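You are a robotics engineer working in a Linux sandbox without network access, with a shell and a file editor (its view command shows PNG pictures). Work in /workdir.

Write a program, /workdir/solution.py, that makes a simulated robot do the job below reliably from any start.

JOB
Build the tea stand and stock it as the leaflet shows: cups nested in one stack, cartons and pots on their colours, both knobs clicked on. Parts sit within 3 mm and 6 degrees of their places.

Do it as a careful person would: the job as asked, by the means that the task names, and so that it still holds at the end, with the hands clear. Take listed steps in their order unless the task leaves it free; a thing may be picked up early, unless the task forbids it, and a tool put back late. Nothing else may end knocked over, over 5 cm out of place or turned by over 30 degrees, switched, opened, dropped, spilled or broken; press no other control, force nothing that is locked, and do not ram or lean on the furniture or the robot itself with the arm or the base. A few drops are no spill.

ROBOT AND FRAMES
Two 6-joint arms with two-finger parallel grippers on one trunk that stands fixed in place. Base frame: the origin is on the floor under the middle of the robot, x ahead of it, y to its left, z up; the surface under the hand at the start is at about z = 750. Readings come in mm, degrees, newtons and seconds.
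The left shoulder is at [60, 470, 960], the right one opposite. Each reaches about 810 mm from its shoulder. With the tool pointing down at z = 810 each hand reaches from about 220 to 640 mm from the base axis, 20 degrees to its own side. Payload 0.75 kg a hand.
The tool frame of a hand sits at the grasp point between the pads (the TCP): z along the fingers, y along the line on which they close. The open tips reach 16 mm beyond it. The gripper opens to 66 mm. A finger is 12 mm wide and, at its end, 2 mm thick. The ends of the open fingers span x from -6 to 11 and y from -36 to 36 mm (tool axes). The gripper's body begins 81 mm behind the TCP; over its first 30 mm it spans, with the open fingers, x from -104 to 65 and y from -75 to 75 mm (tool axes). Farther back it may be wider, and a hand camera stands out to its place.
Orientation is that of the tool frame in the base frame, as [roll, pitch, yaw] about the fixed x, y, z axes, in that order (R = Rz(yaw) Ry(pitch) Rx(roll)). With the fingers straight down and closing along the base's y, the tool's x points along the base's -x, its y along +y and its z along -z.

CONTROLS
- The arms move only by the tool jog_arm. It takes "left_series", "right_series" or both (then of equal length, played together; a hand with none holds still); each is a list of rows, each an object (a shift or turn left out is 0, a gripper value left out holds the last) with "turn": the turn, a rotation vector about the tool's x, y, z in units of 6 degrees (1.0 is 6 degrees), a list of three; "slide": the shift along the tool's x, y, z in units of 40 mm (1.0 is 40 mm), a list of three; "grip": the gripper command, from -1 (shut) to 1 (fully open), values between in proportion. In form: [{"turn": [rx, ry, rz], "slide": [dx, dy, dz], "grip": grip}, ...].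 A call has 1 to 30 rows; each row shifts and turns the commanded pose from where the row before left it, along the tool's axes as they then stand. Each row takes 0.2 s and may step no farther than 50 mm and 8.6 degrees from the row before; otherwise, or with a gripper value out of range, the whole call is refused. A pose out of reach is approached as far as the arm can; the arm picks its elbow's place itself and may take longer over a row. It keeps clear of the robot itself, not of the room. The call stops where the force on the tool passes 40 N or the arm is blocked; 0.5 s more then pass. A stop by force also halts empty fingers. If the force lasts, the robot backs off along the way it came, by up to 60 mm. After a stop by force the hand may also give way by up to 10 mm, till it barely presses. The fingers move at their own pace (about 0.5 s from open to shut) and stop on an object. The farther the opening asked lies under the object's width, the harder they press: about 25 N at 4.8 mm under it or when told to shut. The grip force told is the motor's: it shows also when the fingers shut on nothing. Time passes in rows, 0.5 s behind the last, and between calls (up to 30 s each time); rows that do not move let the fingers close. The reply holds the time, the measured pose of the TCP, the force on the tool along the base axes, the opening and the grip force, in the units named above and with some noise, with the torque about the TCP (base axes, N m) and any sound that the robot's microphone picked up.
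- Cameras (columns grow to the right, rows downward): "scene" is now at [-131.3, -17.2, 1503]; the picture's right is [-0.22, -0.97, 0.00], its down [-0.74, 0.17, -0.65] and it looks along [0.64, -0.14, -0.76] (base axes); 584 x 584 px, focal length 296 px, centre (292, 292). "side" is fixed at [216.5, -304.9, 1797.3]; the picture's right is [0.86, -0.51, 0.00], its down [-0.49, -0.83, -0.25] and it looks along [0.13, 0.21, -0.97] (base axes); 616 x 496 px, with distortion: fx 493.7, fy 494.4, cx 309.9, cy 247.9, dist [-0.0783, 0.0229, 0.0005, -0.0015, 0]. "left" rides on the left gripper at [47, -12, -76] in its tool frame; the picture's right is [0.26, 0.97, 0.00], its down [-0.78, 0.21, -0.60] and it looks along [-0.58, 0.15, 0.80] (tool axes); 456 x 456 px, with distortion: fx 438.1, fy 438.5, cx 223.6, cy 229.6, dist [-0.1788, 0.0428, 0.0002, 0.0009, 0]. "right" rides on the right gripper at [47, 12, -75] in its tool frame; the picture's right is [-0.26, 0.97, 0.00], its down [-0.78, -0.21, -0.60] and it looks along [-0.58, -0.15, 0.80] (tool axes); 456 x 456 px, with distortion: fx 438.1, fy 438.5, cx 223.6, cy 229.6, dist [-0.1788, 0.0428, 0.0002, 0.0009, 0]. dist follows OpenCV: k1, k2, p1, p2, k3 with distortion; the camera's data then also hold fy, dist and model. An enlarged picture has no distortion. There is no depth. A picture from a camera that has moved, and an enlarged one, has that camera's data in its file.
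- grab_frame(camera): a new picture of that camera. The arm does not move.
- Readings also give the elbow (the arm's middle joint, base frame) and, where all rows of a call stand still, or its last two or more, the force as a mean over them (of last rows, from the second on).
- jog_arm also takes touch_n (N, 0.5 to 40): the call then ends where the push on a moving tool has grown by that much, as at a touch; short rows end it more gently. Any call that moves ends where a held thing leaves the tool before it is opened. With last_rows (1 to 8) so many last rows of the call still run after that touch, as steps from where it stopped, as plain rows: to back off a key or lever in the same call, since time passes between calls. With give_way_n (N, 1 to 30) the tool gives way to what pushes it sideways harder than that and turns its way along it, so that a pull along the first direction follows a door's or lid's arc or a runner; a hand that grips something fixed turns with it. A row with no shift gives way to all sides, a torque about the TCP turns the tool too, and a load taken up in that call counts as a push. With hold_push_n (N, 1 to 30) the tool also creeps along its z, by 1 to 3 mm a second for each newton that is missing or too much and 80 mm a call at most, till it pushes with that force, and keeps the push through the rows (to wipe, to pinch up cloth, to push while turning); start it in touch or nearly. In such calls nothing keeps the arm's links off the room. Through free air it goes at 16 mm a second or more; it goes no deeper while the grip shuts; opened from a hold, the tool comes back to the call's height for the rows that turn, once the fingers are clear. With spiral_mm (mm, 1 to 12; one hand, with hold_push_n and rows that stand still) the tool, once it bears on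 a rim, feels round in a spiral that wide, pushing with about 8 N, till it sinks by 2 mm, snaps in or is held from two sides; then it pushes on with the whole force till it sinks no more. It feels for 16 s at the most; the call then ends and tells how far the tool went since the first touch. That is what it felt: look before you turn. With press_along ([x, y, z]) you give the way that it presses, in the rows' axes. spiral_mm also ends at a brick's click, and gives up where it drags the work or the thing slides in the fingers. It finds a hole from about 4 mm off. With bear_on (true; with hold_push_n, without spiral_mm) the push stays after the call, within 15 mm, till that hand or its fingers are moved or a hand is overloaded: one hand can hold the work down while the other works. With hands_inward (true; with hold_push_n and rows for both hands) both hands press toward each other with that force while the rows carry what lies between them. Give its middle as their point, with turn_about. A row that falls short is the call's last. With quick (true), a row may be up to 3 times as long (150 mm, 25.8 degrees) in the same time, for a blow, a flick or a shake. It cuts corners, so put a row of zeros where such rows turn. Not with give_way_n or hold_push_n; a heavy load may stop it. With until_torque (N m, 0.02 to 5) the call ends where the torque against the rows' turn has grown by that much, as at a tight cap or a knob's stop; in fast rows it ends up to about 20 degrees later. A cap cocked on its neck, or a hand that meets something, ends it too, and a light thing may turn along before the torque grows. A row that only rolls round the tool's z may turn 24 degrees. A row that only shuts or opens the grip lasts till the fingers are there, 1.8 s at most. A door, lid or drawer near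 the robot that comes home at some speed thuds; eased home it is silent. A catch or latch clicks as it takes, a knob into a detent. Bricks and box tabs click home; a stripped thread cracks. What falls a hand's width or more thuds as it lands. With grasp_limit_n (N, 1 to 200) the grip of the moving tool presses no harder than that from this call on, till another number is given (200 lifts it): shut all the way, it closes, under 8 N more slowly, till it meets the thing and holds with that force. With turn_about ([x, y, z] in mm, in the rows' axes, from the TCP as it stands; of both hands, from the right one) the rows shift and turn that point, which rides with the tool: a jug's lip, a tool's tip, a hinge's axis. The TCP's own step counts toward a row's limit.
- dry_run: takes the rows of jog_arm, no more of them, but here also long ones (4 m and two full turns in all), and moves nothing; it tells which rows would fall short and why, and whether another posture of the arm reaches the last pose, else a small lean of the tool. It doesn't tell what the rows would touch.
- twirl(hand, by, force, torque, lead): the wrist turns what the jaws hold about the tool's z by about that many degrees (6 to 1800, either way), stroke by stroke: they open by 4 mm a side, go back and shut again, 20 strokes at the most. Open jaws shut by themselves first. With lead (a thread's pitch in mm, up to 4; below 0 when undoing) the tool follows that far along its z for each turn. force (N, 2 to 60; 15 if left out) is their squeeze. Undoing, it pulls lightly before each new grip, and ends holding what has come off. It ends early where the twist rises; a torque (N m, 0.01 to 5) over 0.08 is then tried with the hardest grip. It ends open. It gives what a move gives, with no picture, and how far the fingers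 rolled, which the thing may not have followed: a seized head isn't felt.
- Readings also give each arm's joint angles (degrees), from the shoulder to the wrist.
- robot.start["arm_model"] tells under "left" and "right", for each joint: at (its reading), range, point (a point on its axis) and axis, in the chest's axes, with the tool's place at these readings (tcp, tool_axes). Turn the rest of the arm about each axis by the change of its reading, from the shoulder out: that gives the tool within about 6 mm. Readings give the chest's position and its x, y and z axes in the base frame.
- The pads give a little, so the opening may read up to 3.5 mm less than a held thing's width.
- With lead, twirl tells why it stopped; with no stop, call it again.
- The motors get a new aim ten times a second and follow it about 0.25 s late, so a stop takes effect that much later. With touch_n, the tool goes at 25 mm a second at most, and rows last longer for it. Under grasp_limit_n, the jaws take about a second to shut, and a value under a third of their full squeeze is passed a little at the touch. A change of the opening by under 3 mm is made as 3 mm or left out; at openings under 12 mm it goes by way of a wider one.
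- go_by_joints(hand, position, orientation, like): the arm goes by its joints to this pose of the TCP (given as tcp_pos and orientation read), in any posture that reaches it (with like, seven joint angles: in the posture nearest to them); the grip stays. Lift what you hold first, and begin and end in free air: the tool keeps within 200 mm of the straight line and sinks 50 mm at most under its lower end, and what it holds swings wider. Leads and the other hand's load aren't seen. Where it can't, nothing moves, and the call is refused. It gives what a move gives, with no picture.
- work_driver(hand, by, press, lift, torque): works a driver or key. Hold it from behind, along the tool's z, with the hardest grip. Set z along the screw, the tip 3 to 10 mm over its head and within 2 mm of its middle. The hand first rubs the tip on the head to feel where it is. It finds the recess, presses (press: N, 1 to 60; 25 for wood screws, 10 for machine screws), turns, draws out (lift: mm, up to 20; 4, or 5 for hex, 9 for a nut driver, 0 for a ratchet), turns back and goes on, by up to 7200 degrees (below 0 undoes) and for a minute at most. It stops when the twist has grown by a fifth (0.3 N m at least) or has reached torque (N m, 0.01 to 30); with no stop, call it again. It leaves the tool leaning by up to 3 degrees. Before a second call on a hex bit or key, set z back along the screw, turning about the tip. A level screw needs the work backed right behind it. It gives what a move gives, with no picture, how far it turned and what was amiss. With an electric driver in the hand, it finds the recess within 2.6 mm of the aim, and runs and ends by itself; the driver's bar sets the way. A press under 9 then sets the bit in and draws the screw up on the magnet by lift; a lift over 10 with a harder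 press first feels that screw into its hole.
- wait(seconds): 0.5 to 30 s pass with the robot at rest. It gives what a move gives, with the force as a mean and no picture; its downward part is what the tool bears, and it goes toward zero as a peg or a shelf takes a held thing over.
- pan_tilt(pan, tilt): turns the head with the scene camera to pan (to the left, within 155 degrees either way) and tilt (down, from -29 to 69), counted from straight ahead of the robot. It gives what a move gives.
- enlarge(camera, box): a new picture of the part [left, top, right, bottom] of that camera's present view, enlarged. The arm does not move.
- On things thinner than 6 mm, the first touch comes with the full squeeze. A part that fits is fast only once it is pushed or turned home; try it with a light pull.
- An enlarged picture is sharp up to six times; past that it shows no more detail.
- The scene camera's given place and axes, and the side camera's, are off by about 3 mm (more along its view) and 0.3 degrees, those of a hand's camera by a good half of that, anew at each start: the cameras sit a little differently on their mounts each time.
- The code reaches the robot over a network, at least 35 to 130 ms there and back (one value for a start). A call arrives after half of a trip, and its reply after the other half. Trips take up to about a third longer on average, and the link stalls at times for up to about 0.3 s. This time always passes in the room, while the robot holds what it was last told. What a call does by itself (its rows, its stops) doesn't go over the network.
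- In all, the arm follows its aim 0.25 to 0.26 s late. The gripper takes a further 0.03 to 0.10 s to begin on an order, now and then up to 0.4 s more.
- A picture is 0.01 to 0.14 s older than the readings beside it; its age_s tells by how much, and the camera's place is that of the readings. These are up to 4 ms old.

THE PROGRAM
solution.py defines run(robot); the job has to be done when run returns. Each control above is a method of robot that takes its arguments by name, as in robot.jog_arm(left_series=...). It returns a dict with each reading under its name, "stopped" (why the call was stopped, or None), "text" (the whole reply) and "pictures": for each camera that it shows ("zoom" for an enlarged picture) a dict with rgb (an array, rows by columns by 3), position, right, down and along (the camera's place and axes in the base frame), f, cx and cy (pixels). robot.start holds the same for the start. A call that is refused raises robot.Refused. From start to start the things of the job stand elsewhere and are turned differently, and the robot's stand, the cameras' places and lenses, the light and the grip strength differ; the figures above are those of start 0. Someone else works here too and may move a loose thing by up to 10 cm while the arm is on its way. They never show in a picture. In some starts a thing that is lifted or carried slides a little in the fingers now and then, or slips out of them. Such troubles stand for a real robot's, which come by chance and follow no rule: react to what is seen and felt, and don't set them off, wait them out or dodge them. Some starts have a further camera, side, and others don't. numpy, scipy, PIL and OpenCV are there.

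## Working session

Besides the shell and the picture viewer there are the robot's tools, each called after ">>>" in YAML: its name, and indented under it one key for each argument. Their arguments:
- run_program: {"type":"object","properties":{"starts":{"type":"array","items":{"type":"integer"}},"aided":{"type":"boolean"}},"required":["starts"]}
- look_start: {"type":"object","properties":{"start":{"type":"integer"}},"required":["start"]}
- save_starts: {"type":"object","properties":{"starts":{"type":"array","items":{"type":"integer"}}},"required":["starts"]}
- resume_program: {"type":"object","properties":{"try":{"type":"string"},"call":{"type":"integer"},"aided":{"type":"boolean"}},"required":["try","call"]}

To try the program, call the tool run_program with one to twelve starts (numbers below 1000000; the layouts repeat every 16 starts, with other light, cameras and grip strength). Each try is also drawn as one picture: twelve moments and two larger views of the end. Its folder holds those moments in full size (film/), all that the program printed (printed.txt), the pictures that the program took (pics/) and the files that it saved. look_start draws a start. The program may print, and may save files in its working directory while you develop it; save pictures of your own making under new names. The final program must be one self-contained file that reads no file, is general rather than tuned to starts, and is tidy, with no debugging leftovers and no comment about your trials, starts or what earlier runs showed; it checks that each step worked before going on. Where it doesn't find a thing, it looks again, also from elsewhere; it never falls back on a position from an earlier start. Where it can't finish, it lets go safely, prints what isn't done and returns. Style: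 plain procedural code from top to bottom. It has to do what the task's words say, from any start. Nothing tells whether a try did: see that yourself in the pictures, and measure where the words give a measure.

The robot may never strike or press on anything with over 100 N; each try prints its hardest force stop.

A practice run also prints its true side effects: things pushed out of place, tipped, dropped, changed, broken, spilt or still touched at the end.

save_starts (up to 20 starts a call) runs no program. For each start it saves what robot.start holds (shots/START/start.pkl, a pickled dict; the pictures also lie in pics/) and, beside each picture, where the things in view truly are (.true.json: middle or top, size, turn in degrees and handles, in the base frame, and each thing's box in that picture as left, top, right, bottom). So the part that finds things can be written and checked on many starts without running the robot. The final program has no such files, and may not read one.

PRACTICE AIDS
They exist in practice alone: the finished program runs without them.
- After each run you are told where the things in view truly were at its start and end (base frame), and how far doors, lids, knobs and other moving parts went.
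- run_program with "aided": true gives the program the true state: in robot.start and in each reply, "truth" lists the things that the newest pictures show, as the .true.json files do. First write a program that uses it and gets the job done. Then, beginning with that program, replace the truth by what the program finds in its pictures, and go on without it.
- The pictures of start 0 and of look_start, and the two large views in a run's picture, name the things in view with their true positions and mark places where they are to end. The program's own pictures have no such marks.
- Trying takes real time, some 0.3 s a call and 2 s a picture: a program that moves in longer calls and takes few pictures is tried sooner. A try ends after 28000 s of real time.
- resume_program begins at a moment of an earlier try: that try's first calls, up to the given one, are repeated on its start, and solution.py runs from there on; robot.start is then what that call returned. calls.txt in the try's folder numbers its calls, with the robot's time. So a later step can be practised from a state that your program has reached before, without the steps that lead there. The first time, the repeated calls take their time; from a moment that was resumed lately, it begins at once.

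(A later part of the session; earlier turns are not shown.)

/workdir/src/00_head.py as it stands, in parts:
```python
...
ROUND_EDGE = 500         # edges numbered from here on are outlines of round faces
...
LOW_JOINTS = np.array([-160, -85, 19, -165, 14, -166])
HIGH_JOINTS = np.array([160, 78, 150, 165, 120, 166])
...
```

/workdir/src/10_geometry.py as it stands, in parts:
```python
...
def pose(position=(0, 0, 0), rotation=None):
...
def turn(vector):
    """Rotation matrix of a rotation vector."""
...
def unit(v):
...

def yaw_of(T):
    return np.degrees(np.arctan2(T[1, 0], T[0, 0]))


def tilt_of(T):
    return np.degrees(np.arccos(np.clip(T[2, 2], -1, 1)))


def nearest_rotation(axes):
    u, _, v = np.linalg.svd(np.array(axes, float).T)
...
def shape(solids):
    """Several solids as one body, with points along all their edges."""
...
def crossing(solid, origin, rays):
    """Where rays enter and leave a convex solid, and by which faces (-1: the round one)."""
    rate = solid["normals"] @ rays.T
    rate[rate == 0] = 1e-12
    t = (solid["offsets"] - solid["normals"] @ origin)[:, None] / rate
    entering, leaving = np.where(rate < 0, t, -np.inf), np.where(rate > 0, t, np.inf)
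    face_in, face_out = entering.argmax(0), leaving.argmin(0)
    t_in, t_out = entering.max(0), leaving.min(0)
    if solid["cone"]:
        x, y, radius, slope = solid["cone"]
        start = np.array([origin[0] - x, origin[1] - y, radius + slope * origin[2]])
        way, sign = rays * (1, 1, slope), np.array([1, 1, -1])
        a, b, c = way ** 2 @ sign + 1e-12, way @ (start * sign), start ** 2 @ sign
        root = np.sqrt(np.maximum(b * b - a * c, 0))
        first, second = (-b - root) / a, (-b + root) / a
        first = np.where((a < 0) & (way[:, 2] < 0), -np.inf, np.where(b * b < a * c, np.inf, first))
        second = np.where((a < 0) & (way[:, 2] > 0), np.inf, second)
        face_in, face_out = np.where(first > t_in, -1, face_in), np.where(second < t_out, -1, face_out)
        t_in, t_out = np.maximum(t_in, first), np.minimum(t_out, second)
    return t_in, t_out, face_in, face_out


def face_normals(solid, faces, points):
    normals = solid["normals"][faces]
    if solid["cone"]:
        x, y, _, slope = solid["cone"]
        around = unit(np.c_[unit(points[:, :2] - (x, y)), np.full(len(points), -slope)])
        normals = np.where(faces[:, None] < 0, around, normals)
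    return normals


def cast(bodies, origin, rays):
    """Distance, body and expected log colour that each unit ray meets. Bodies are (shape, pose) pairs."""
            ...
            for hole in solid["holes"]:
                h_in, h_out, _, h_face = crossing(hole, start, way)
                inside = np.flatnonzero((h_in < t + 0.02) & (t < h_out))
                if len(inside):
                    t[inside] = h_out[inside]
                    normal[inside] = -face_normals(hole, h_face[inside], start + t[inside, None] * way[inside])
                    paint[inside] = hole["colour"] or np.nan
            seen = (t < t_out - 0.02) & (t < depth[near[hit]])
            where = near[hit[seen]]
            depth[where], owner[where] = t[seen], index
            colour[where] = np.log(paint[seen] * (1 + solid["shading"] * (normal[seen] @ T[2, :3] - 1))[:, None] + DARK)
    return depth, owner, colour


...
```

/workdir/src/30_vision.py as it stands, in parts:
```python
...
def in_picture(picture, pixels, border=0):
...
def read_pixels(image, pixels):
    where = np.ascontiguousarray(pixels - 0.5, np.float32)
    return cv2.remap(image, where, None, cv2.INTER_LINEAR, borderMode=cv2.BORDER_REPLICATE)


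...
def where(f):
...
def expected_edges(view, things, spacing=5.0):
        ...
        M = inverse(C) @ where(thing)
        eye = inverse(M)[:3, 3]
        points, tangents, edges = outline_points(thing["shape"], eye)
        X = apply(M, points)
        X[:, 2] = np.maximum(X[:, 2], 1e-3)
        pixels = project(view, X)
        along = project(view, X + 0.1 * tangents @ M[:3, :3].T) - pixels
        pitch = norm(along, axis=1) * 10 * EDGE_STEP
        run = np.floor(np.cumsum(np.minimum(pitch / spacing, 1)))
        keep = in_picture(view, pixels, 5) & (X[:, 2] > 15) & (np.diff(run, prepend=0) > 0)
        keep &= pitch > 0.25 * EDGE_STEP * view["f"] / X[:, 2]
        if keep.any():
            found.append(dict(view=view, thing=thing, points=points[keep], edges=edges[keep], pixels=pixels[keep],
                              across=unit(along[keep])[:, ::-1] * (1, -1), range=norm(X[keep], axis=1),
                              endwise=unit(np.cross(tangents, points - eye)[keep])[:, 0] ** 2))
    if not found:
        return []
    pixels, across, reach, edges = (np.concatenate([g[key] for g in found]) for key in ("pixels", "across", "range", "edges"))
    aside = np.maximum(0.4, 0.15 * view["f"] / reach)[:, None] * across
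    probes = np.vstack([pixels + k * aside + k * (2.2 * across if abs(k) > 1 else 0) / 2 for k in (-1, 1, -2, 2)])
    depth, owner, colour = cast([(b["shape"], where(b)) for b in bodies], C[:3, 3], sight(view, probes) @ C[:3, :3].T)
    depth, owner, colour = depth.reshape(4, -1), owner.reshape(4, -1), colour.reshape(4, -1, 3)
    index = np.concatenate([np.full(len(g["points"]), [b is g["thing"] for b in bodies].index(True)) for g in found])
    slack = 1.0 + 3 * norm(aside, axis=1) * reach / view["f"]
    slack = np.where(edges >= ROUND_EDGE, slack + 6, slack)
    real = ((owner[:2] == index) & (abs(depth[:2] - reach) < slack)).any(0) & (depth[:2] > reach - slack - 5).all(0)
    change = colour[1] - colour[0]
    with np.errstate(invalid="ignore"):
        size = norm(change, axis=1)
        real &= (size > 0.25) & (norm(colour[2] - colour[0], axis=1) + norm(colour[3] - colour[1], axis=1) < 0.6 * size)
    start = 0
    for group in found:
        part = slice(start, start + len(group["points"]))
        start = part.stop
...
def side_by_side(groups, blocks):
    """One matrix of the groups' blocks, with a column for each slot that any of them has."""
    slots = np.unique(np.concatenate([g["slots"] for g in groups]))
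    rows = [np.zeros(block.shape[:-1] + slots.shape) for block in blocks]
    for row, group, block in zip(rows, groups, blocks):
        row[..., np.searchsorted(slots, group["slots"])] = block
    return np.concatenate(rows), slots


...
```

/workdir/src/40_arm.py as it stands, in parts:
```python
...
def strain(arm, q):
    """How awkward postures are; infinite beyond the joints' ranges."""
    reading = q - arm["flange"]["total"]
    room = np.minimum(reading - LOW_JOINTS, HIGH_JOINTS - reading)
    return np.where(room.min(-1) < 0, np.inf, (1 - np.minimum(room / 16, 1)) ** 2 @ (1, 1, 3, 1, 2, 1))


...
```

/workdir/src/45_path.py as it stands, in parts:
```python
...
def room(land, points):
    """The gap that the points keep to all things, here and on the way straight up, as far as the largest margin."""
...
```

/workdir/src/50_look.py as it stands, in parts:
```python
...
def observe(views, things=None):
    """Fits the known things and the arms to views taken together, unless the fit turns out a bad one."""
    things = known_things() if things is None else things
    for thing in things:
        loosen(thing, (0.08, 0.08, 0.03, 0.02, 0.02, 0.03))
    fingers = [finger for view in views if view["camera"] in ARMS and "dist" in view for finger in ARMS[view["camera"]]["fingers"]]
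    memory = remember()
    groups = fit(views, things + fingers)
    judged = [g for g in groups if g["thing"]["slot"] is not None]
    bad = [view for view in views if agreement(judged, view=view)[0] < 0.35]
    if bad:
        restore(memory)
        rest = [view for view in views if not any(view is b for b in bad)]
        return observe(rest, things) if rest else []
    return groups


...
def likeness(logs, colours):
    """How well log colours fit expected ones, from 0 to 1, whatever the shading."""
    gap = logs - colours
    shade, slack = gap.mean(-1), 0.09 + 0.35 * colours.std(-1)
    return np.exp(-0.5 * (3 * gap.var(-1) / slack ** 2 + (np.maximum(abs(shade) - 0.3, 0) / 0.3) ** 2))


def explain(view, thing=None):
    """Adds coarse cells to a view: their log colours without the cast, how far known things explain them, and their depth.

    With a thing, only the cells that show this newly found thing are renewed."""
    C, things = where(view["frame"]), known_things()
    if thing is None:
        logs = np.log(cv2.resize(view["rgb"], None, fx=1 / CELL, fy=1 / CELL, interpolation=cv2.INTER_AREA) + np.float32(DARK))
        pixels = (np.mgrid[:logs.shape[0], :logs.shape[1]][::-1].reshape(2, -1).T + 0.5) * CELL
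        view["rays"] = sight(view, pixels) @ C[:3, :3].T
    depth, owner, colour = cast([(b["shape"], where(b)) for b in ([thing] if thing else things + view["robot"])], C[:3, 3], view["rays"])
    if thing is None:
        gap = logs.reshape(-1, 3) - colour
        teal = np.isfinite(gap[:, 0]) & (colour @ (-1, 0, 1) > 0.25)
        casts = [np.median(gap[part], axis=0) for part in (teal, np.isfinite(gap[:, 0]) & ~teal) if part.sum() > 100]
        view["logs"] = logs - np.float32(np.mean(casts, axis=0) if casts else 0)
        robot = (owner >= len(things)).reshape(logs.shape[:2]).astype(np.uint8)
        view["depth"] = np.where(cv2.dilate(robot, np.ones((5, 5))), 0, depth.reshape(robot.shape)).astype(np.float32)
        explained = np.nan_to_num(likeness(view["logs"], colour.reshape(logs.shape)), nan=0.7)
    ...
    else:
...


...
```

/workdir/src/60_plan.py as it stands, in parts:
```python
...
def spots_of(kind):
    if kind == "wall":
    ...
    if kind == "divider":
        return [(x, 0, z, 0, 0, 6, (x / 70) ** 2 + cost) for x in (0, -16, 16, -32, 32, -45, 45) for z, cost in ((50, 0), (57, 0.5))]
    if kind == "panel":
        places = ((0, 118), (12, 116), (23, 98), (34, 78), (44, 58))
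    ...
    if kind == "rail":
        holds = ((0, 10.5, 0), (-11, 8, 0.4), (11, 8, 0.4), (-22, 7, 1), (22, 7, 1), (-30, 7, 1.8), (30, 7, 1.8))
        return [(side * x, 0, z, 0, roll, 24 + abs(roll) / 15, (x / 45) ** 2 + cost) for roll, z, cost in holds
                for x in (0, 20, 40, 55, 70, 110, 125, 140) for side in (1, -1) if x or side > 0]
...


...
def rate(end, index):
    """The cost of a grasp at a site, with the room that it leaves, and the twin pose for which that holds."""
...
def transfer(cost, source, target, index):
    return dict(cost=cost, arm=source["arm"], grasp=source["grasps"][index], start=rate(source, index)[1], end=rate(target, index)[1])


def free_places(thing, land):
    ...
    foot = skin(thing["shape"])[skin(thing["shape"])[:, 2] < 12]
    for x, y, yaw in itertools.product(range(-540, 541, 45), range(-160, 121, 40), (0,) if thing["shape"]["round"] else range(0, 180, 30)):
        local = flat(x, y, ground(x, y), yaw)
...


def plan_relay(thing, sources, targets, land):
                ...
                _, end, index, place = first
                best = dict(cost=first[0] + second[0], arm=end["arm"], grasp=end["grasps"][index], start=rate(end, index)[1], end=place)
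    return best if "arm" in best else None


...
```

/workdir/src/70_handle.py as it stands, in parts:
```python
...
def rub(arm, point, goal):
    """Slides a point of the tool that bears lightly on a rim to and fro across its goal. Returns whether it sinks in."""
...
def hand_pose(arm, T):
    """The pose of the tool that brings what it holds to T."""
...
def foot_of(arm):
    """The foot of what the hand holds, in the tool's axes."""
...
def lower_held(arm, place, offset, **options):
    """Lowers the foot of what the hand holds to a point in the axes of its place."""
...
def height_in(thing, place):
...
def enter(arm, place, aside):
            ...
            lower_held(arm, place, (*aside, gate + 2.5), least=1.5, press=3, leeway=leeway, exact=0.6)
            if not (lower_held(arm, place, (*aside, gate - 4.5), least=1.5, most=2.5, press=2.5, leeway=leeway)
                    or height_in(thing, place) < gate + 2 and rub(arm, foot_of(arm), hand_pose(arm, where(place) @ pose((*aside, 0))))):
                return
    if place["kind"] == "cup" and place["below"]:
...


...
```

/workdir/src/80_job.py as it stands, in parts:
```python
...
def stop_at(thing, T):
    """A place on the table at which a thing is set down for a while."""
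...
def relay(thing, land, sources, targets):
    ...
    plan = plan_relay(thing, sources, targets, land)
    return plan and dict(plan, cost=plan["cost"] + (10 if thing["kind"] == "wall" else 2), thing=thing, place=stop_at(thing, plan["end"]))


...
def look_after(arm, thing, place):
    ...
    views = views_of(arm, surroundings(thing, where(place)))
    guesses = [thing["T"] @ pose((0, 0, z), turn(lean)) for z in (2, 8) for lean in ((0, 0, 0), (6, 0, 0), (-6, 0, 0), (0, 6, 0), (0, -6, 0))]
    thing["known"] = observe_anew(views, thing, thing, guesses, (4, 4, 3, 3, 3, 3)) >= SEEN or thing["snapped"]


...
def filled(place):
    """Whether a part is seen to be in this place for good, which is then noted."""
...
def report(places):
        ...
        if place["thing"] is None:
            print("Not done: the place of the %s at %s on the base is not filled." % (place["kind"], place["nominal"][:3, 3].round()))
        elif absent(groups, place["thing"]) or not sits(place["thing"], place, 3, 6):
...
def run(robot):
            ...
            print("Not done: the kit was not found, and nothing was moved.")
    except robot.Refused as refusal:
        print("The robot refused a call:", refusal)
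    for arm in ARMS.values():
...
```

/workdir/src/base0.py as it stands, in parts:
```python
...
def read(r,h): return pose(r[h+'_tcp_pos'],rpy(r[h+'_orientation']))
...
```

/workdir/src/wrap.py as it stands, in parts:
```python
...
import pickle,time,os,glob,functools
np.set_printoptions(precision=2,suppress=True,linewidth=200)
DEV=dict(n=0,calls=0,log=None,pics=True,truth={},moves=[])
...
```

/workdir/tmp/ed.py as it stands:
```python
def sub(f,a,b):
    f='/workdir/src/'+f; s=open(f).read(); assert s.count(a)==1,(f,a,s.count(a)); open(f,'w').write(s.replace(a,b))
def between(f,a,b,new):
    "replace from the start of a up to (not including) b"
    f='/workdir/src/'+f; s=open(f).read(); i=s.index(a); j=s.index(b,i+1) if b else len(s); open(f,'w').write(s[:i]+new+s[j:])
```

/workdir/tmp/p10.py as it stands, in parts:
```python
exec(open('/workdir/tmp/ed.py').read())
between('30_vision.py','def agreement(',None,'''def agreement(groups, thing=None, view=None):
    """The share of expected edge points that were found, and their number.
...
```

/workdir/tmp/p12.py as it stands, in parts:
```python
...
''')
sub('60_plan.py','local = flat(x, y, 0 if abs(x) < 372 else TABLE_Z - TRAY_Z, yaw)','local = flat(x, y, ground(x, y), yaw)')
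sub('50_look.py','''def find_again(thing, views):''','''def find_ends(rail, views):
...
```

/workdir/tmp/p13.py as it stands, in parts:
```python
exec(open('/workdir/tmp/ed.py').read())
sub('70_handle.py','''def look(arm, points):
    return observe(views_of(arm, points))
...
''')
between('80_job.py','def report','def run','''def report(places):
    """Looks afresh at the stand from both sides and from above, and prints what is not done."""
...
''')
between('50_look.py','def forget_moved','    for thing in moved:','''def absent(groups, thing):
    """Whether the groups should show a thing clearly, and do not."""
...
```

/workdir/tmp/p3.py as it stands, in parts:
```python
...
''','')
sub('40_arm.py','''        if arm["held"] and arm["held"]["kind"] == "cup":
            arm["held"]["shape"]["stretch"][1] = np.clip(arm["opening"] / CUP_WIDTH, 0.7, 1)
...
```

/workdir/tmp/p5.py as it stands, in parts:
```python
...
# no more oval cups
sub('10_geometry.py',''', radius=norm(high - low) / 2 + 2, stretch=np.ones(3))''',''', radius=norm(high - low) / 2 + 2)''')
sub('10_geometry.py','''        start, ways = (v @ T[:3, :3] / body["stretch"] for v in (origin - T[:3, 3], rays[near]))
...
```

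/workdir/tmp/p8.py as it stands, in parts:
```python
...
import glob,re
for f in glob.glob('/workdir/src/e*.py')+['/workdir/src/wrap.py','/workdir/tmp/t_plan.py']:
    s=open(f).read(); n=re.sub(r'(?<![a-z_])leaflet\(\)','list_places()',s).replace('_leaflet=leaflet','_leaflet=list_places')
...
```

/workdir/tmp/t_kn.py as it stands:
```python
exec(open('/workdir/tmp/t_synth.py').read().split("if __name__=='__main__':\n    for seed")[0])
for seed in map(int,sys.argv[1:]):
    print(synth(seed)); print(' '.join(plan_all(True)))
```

```bash
cd /workdir && python - <<'EOF'
exec(open('/workdir/tmp/ed.py').read())
helpers='''def yaw_of(T):
    return np.degrees(np.arctan2(T[1, 0], T[0, 0]))


def tilt_of(T):
    return np.degrees(np.arccos(np.clip(T[2, 2], -1, 1)))


'''
sub('10_geometry.py',helpers,'')
s=open('src/wrap.py').read(); open('src/wrap.py','w').write(s.replace("np.set_printoptions",helpers+"np.set_printoptions",1))
s=open('dev.py').read(); open('dev.py','w').write(s.replace("np.set_printoptions",helpers+"np.set_printoptions",1))
sub('10_geometry.py','''    rate = solid["normals"] @ rays.T
    rate[rate == 0] = 1e-12
    t = (solid["offsets"] - solid["normals"] @ origin)[:, None] / rate
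    entering, leaving = np.where(rate < 0, t, -np.inf), np.where(rate > 0, t, np.inf)''','''    pace = solid["normals"] @ rays.T
    pace[pace == 0] = 1e-12
    t = (solid["offsets"] - solid["normals"] @ origin)[:, None] / pace
    entering, leaving = np.where(pace < 0, t, -np.inf), np.where(pace > 0, t, np.inf)''')
sub('10_geometry.py','''        around = unit(np.c_[unit(points[:, :2] - (x, y)), np.full(len(points), -slope)])
        normals = np.where(faces[:, None] < 0, around, normals)''','''        outward = unit(np.c_[unit(points[:, :2] - (x, y)), np.full(len(points), -slope)])
        normals = np.where(faces[:, None] < 0, outward, normals)''')
sub('10_geometry.py','''            where = near[hit[seen]]
            depth[where], owner[where] = t[seen], index
            colour[where] =''','''            met = near[hit[seen]]
            depth[met], owner[met] = t[seen], index
            colour[met] =''')
sub('30_vision.py','''    where = np.ascontiguousarray(pixels - 0.5, np.float32)
    return cv2.remap(image, where, None,''','''    places = np.ascontiguousarray(pixels - 0.5, np.float32)
    return cv2.remap(image, places, None,''')
sub('30_vision.py','''        run = np.floor(np.cumsum(np.minimum(pitch / spacing, 1)))
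        keep = in_picture(view, pixels, 5) & (X[:, 2] > 15) & (np.diff(run, prepend=0) > 0)''','''        stretch = np.floor(np.cumsum(np.minimum(pitch / spacing, 1)))
        keep = in_picture(view, pixels, 5) & (X[:, 2] > 15) & (np.diff(stretch, prepend=0) > 0)''')
sub('30_vision.py','''    slack = 1.0 + 3 * norm(aside, axis=1) * reach / view["f"]
    slack = np.where(edges >= ROUND_EDGE, slack + 6, slack)
    real = ((owner[:2] == index) & (abs(depth[:2] - reach) < slack)).any(0) & (depth[:2] > reach - slack - 5).all(0)''','''    play = 1.0 + 3 * norm(aside, axis=1) * reach / view["f"]
    play = np.where(edges >= ROUND_EDGE, play + 6, play)
    real = ((owner[:2] == index) & (abs(depth[:2] - reach) < play)).any(0) & (depth[:2] > reach - play - 5).all(0)''')
sub('30_vision.py','''    rows = [np.zeros(block.shape[:-1] + slots.shape) for block in blocks]
    for row, group, block in zip(rows, groups, blocks):
        row[..., np.searchsorted(slots, group["slots"])] = block''','''    rows = [np.zeros(part.shape[:-1] + slots.shape) for part in blocks]
    for row, group, part in zip(rows, groups, blocks):
        row[..., np.searchsorted(slots, group["slots"])] = part''')
sub('40_arm.py','''    room = np.minimum(reading - LOW_JOINTS, HIGH_JOINTS - reading)
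    return np.where(room.min(-1) < 0, np.inf, (1 - np.minimum(room / 16, 1))''','''    spare = np.minimum(reading - LOW_JOINTS, HIGH_JOINTS - reading)
    return np.where(spare.min(-1) < 0, np.inf, (1 - np.minimum(spare / 16, 1))''')
sub('50_look.py','''        rest = [view for view in views if not any(view is b for b in bad)]
        return observe(rest, things) if rest else []''','''        others = [view for view in views if not any(view is b for b in bad)]
        return observe(others, things) if others else []''')
sub('50_look.py','''    shade, slack = gap.mean(-1), 0.09 + 0.35 * colours.std(-1)
    return np.exp(-0.5 * (3 * gap.var(-1) / slack ** 2''','''    shade, spread = gap.mean(-1), 0.09 + 0.35 * colours.std(-1)
    return np.exp(-0.5 * (3 * gap.var(-1) / spread ** 2''')
sub('50_look.py','''    depth, owner, colour = cast([(b["shape"], where(b)) for b in ([thing] if thing else things + view["robot"])], C[:3, 3], view["rays"])''','''    bodies = [thing] if thing else things + view["robot"]
    depth, owner, colour = cast([(b["shape"], where(b)) for b in bodies], C[:3, 3], view["rays"])''')
sub('60_plan.py','''        holds = ((0, 10.5, 0)''','''        rolls = ((0, 10.5, 0)''')
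sub('60_plan.py','for roll, z, cost in holds','for roll, z, cost in rolls')
sub('60_plan.py','''        return [(x, 0, z, 0, 0, 6, (x / 70) ** 2 + cost) for x in (0, -16, 16, -32, 32, -45, 45) for z, cost in ((50, 0), (57, 0.5))]''','''        return [(x, 0, z, 0, 0, 6, (x / 70) ** 2 + cost)
                for x in (0, -16, 16, -32, 32, -45, 45) for z, cost in ((50, 0), (57, 0.5))]''')
sub('60_plan.py','''    return dict(cost=cost, arm=source["arm"], grasp=source["grasps"][index], start=rate(source, index)[1], end=rate(target, index)[1])''','''    return dict(cost=cost, arm=source["arm"], grasp=source["grasps"][index],
                start=rate(source, index)[1], end=rate(target, index)[1])''')
sub('60_plan.py','''    for x, y, yaw in itertools.product(range(-540, 541, 45), range(-160, 121, 40), (0,) if thing["shape"]["round"] else range(0, 180, 30)):''','''    yaws = [0] if thing["shape"]["round"] else range(0, 180, 30)
    for x, y, yaw in itertools.product(range(-540, 541, 45), range(-160, 121, 40), yaws):''')
sub('60_plan.py','''                best = dict(cost=first[0] + second[0], arm=end["arm"], grasp=end["grasps"][index], start=rate(end, index)[1], end=place)''','''                best = dict(cost=first[0] + second[0], arm=end["arm"], grasp=end["grasps"][index],
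                            start=rate(end, index)[1], end=place)''')
sub('70_handle.py','''            if not (lower_held(arm, place, (*aside, gate - 4.5), least=1.5, most=2.5, press=2.5, leeway=leeway)
                    or height_in(thing, place) < gate + 2 and rub(arm, foot_of(arm), hand_pose(arm, where(place) @ pose((*aside, 0))))):
                return''','''            if lower_held(arm, place, (*aside, gate - 4.5), least=1.5, most=2.5, press=2.5, leeway=leeway):
                continue
            if height_in(thing, place) >= gate + 2 or not rub(arm, foot_of(arm), hand_pose(arm, where(place) @ pose((*aside, 0)))):
                return''')
sub('80_job.py','''    return plan and dict(plan, cost=plan["cost"] + (10 if thing["kind"] == "wall" else 2), thing=thing, place=stop_at(thing, plan["end"]))''','''    penalty = 10 if thing["kind"] == "wall" else 2
    return plan and dict(plan, cost=plan["cost"] + penalty, thing=thing, place=stop_at(thing, plan["end"]))''')
sub('80_job.py','''    guesses = [thing["T"] @ pose((0, 0, z), turn(lean)) for z in (2, 8) for lean in ((0, 0, 0), (6, 0, 0), (-6, 0, 0), (0, 6, 0), (0, -6, 0))]''','''    leans = ((0, 0, 0), (6, 0, 0), (-6, 0, 0), (0, 6, 0), (0, -6, 0))
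    guesses = [thing["T"] @ pose((0, 0, z), turn(lean)) for z in (2, 8) for lean in leans]''')
sub('80_job.py','''            print("Not done: the place of the %s at %s on the base is not filled." % (place["kind"], place["nominal"][:3, 3].round()))''','''            print("Not done: the place for '%s' at %s on the base is empty." % (place["kind"], place["nominal"][:3, 3].round()))''')
EOF
./final.sh; export OMP_NUM_THREADS=1 OPENBLAS_NUM_THREADS=1; python tmp/t_kn.py 3
```

```text
unused top: ['run'] dups []
search unused {'drift'}
2084 lines; longest [132, 132, 132, 132, 132] 11
3 67 (469,-97)
park:Rr5.2@20,10/30[495 -40] wall:r0.1@0,42/8 wall:r0.2@0,42/0 divi:r2.0@-16,57/23 divi:r5.3@-45,57/15 gree:r1.0@0,69/15 red:r1.1@0,69/8 yell:r0.9@0,69/0 whit:r0.5@0,56/0 blac:r0.4@0,56/7 cup:l0.2@0,58/16 cup:l0.7@0,58/16 cup:l0.8@0,58/16 cup:l0.9@0,58/16 cup:l0.9@0,58/23 pane:r2.0@34,78/68 pane:r0.0@0,118/0 rail:r1.1@0,10/8 knob:Rl4.0@0,13/15[ -45 -120]r1.0@0,13/7 knob:l1.2@0,13/23
```

```bash
cd /workdir && python - <<'EOF'
exec(open('/workdir/tmp/ed.py').read())
sub('80_job.py','''    except robot.Refused as refusal:
        print("The robot refused a call:", refusal)''','''    except (robot.Refused, np.linalg.LinAlgError) as trouble:
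        print("Stopped early:", trouble)''')
EOF
./final.sh; tail -32 solution.py; cp solution.py tmp/final_050.py; df -h /workdir | tail -1
```

```text
unused top: ['run'] dups []
search unused {'drift'}
2084 lines; longest [132, 132, 132, 132, 132] 11
        if place["thing"]:
            put(place["thing"], where(base) @ place["nominal"], base, np.ones(6))
    groups = observe([take(camera, around(where(base), (-170, 170), (-70, 70), (0, 200))) for camera in ("scene", *ARMS)])
    for place in places:
        if place["thing"] is None:
            print("Not done: the place for '%s' at %s on the base is empty." % (place["kind"], place["nominal"][:3, 3].round()))
        elif absent(groups, place["thing"]) or not sits(place["thing"], place, 3, 6):
            print("In doubt: the %s is not seen exactly in its place." % place["thing"]["name"])


def run(robot):
    set_up(robot)
    places = []
    try:
        if survey():
            places = list_places()
            move_rail_aside(next(place for place in places if place["kind"] == "rail"))
            for place in places:
                if not fill(place):
                    break
        else:
            print("Not done: the kit was not found, and nothing was moved.")
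    except (robot.Refused, np.linalg.LinAlgError) as trouble:
        print("Stopped early:", trouble)
    for arm in ARMS.values():
        if arm["held"]:
            descend(arm, foot_of(arm), shifted(where(arm["tool"]), -400 * UP), most=10, press=3)
            let_go(arm, THINGS["tray"])
    if places:
        for arm in ARMS.values():
            rest(arm)
        report(places)
/dev/vda        252G   21G   61G  26% /
```

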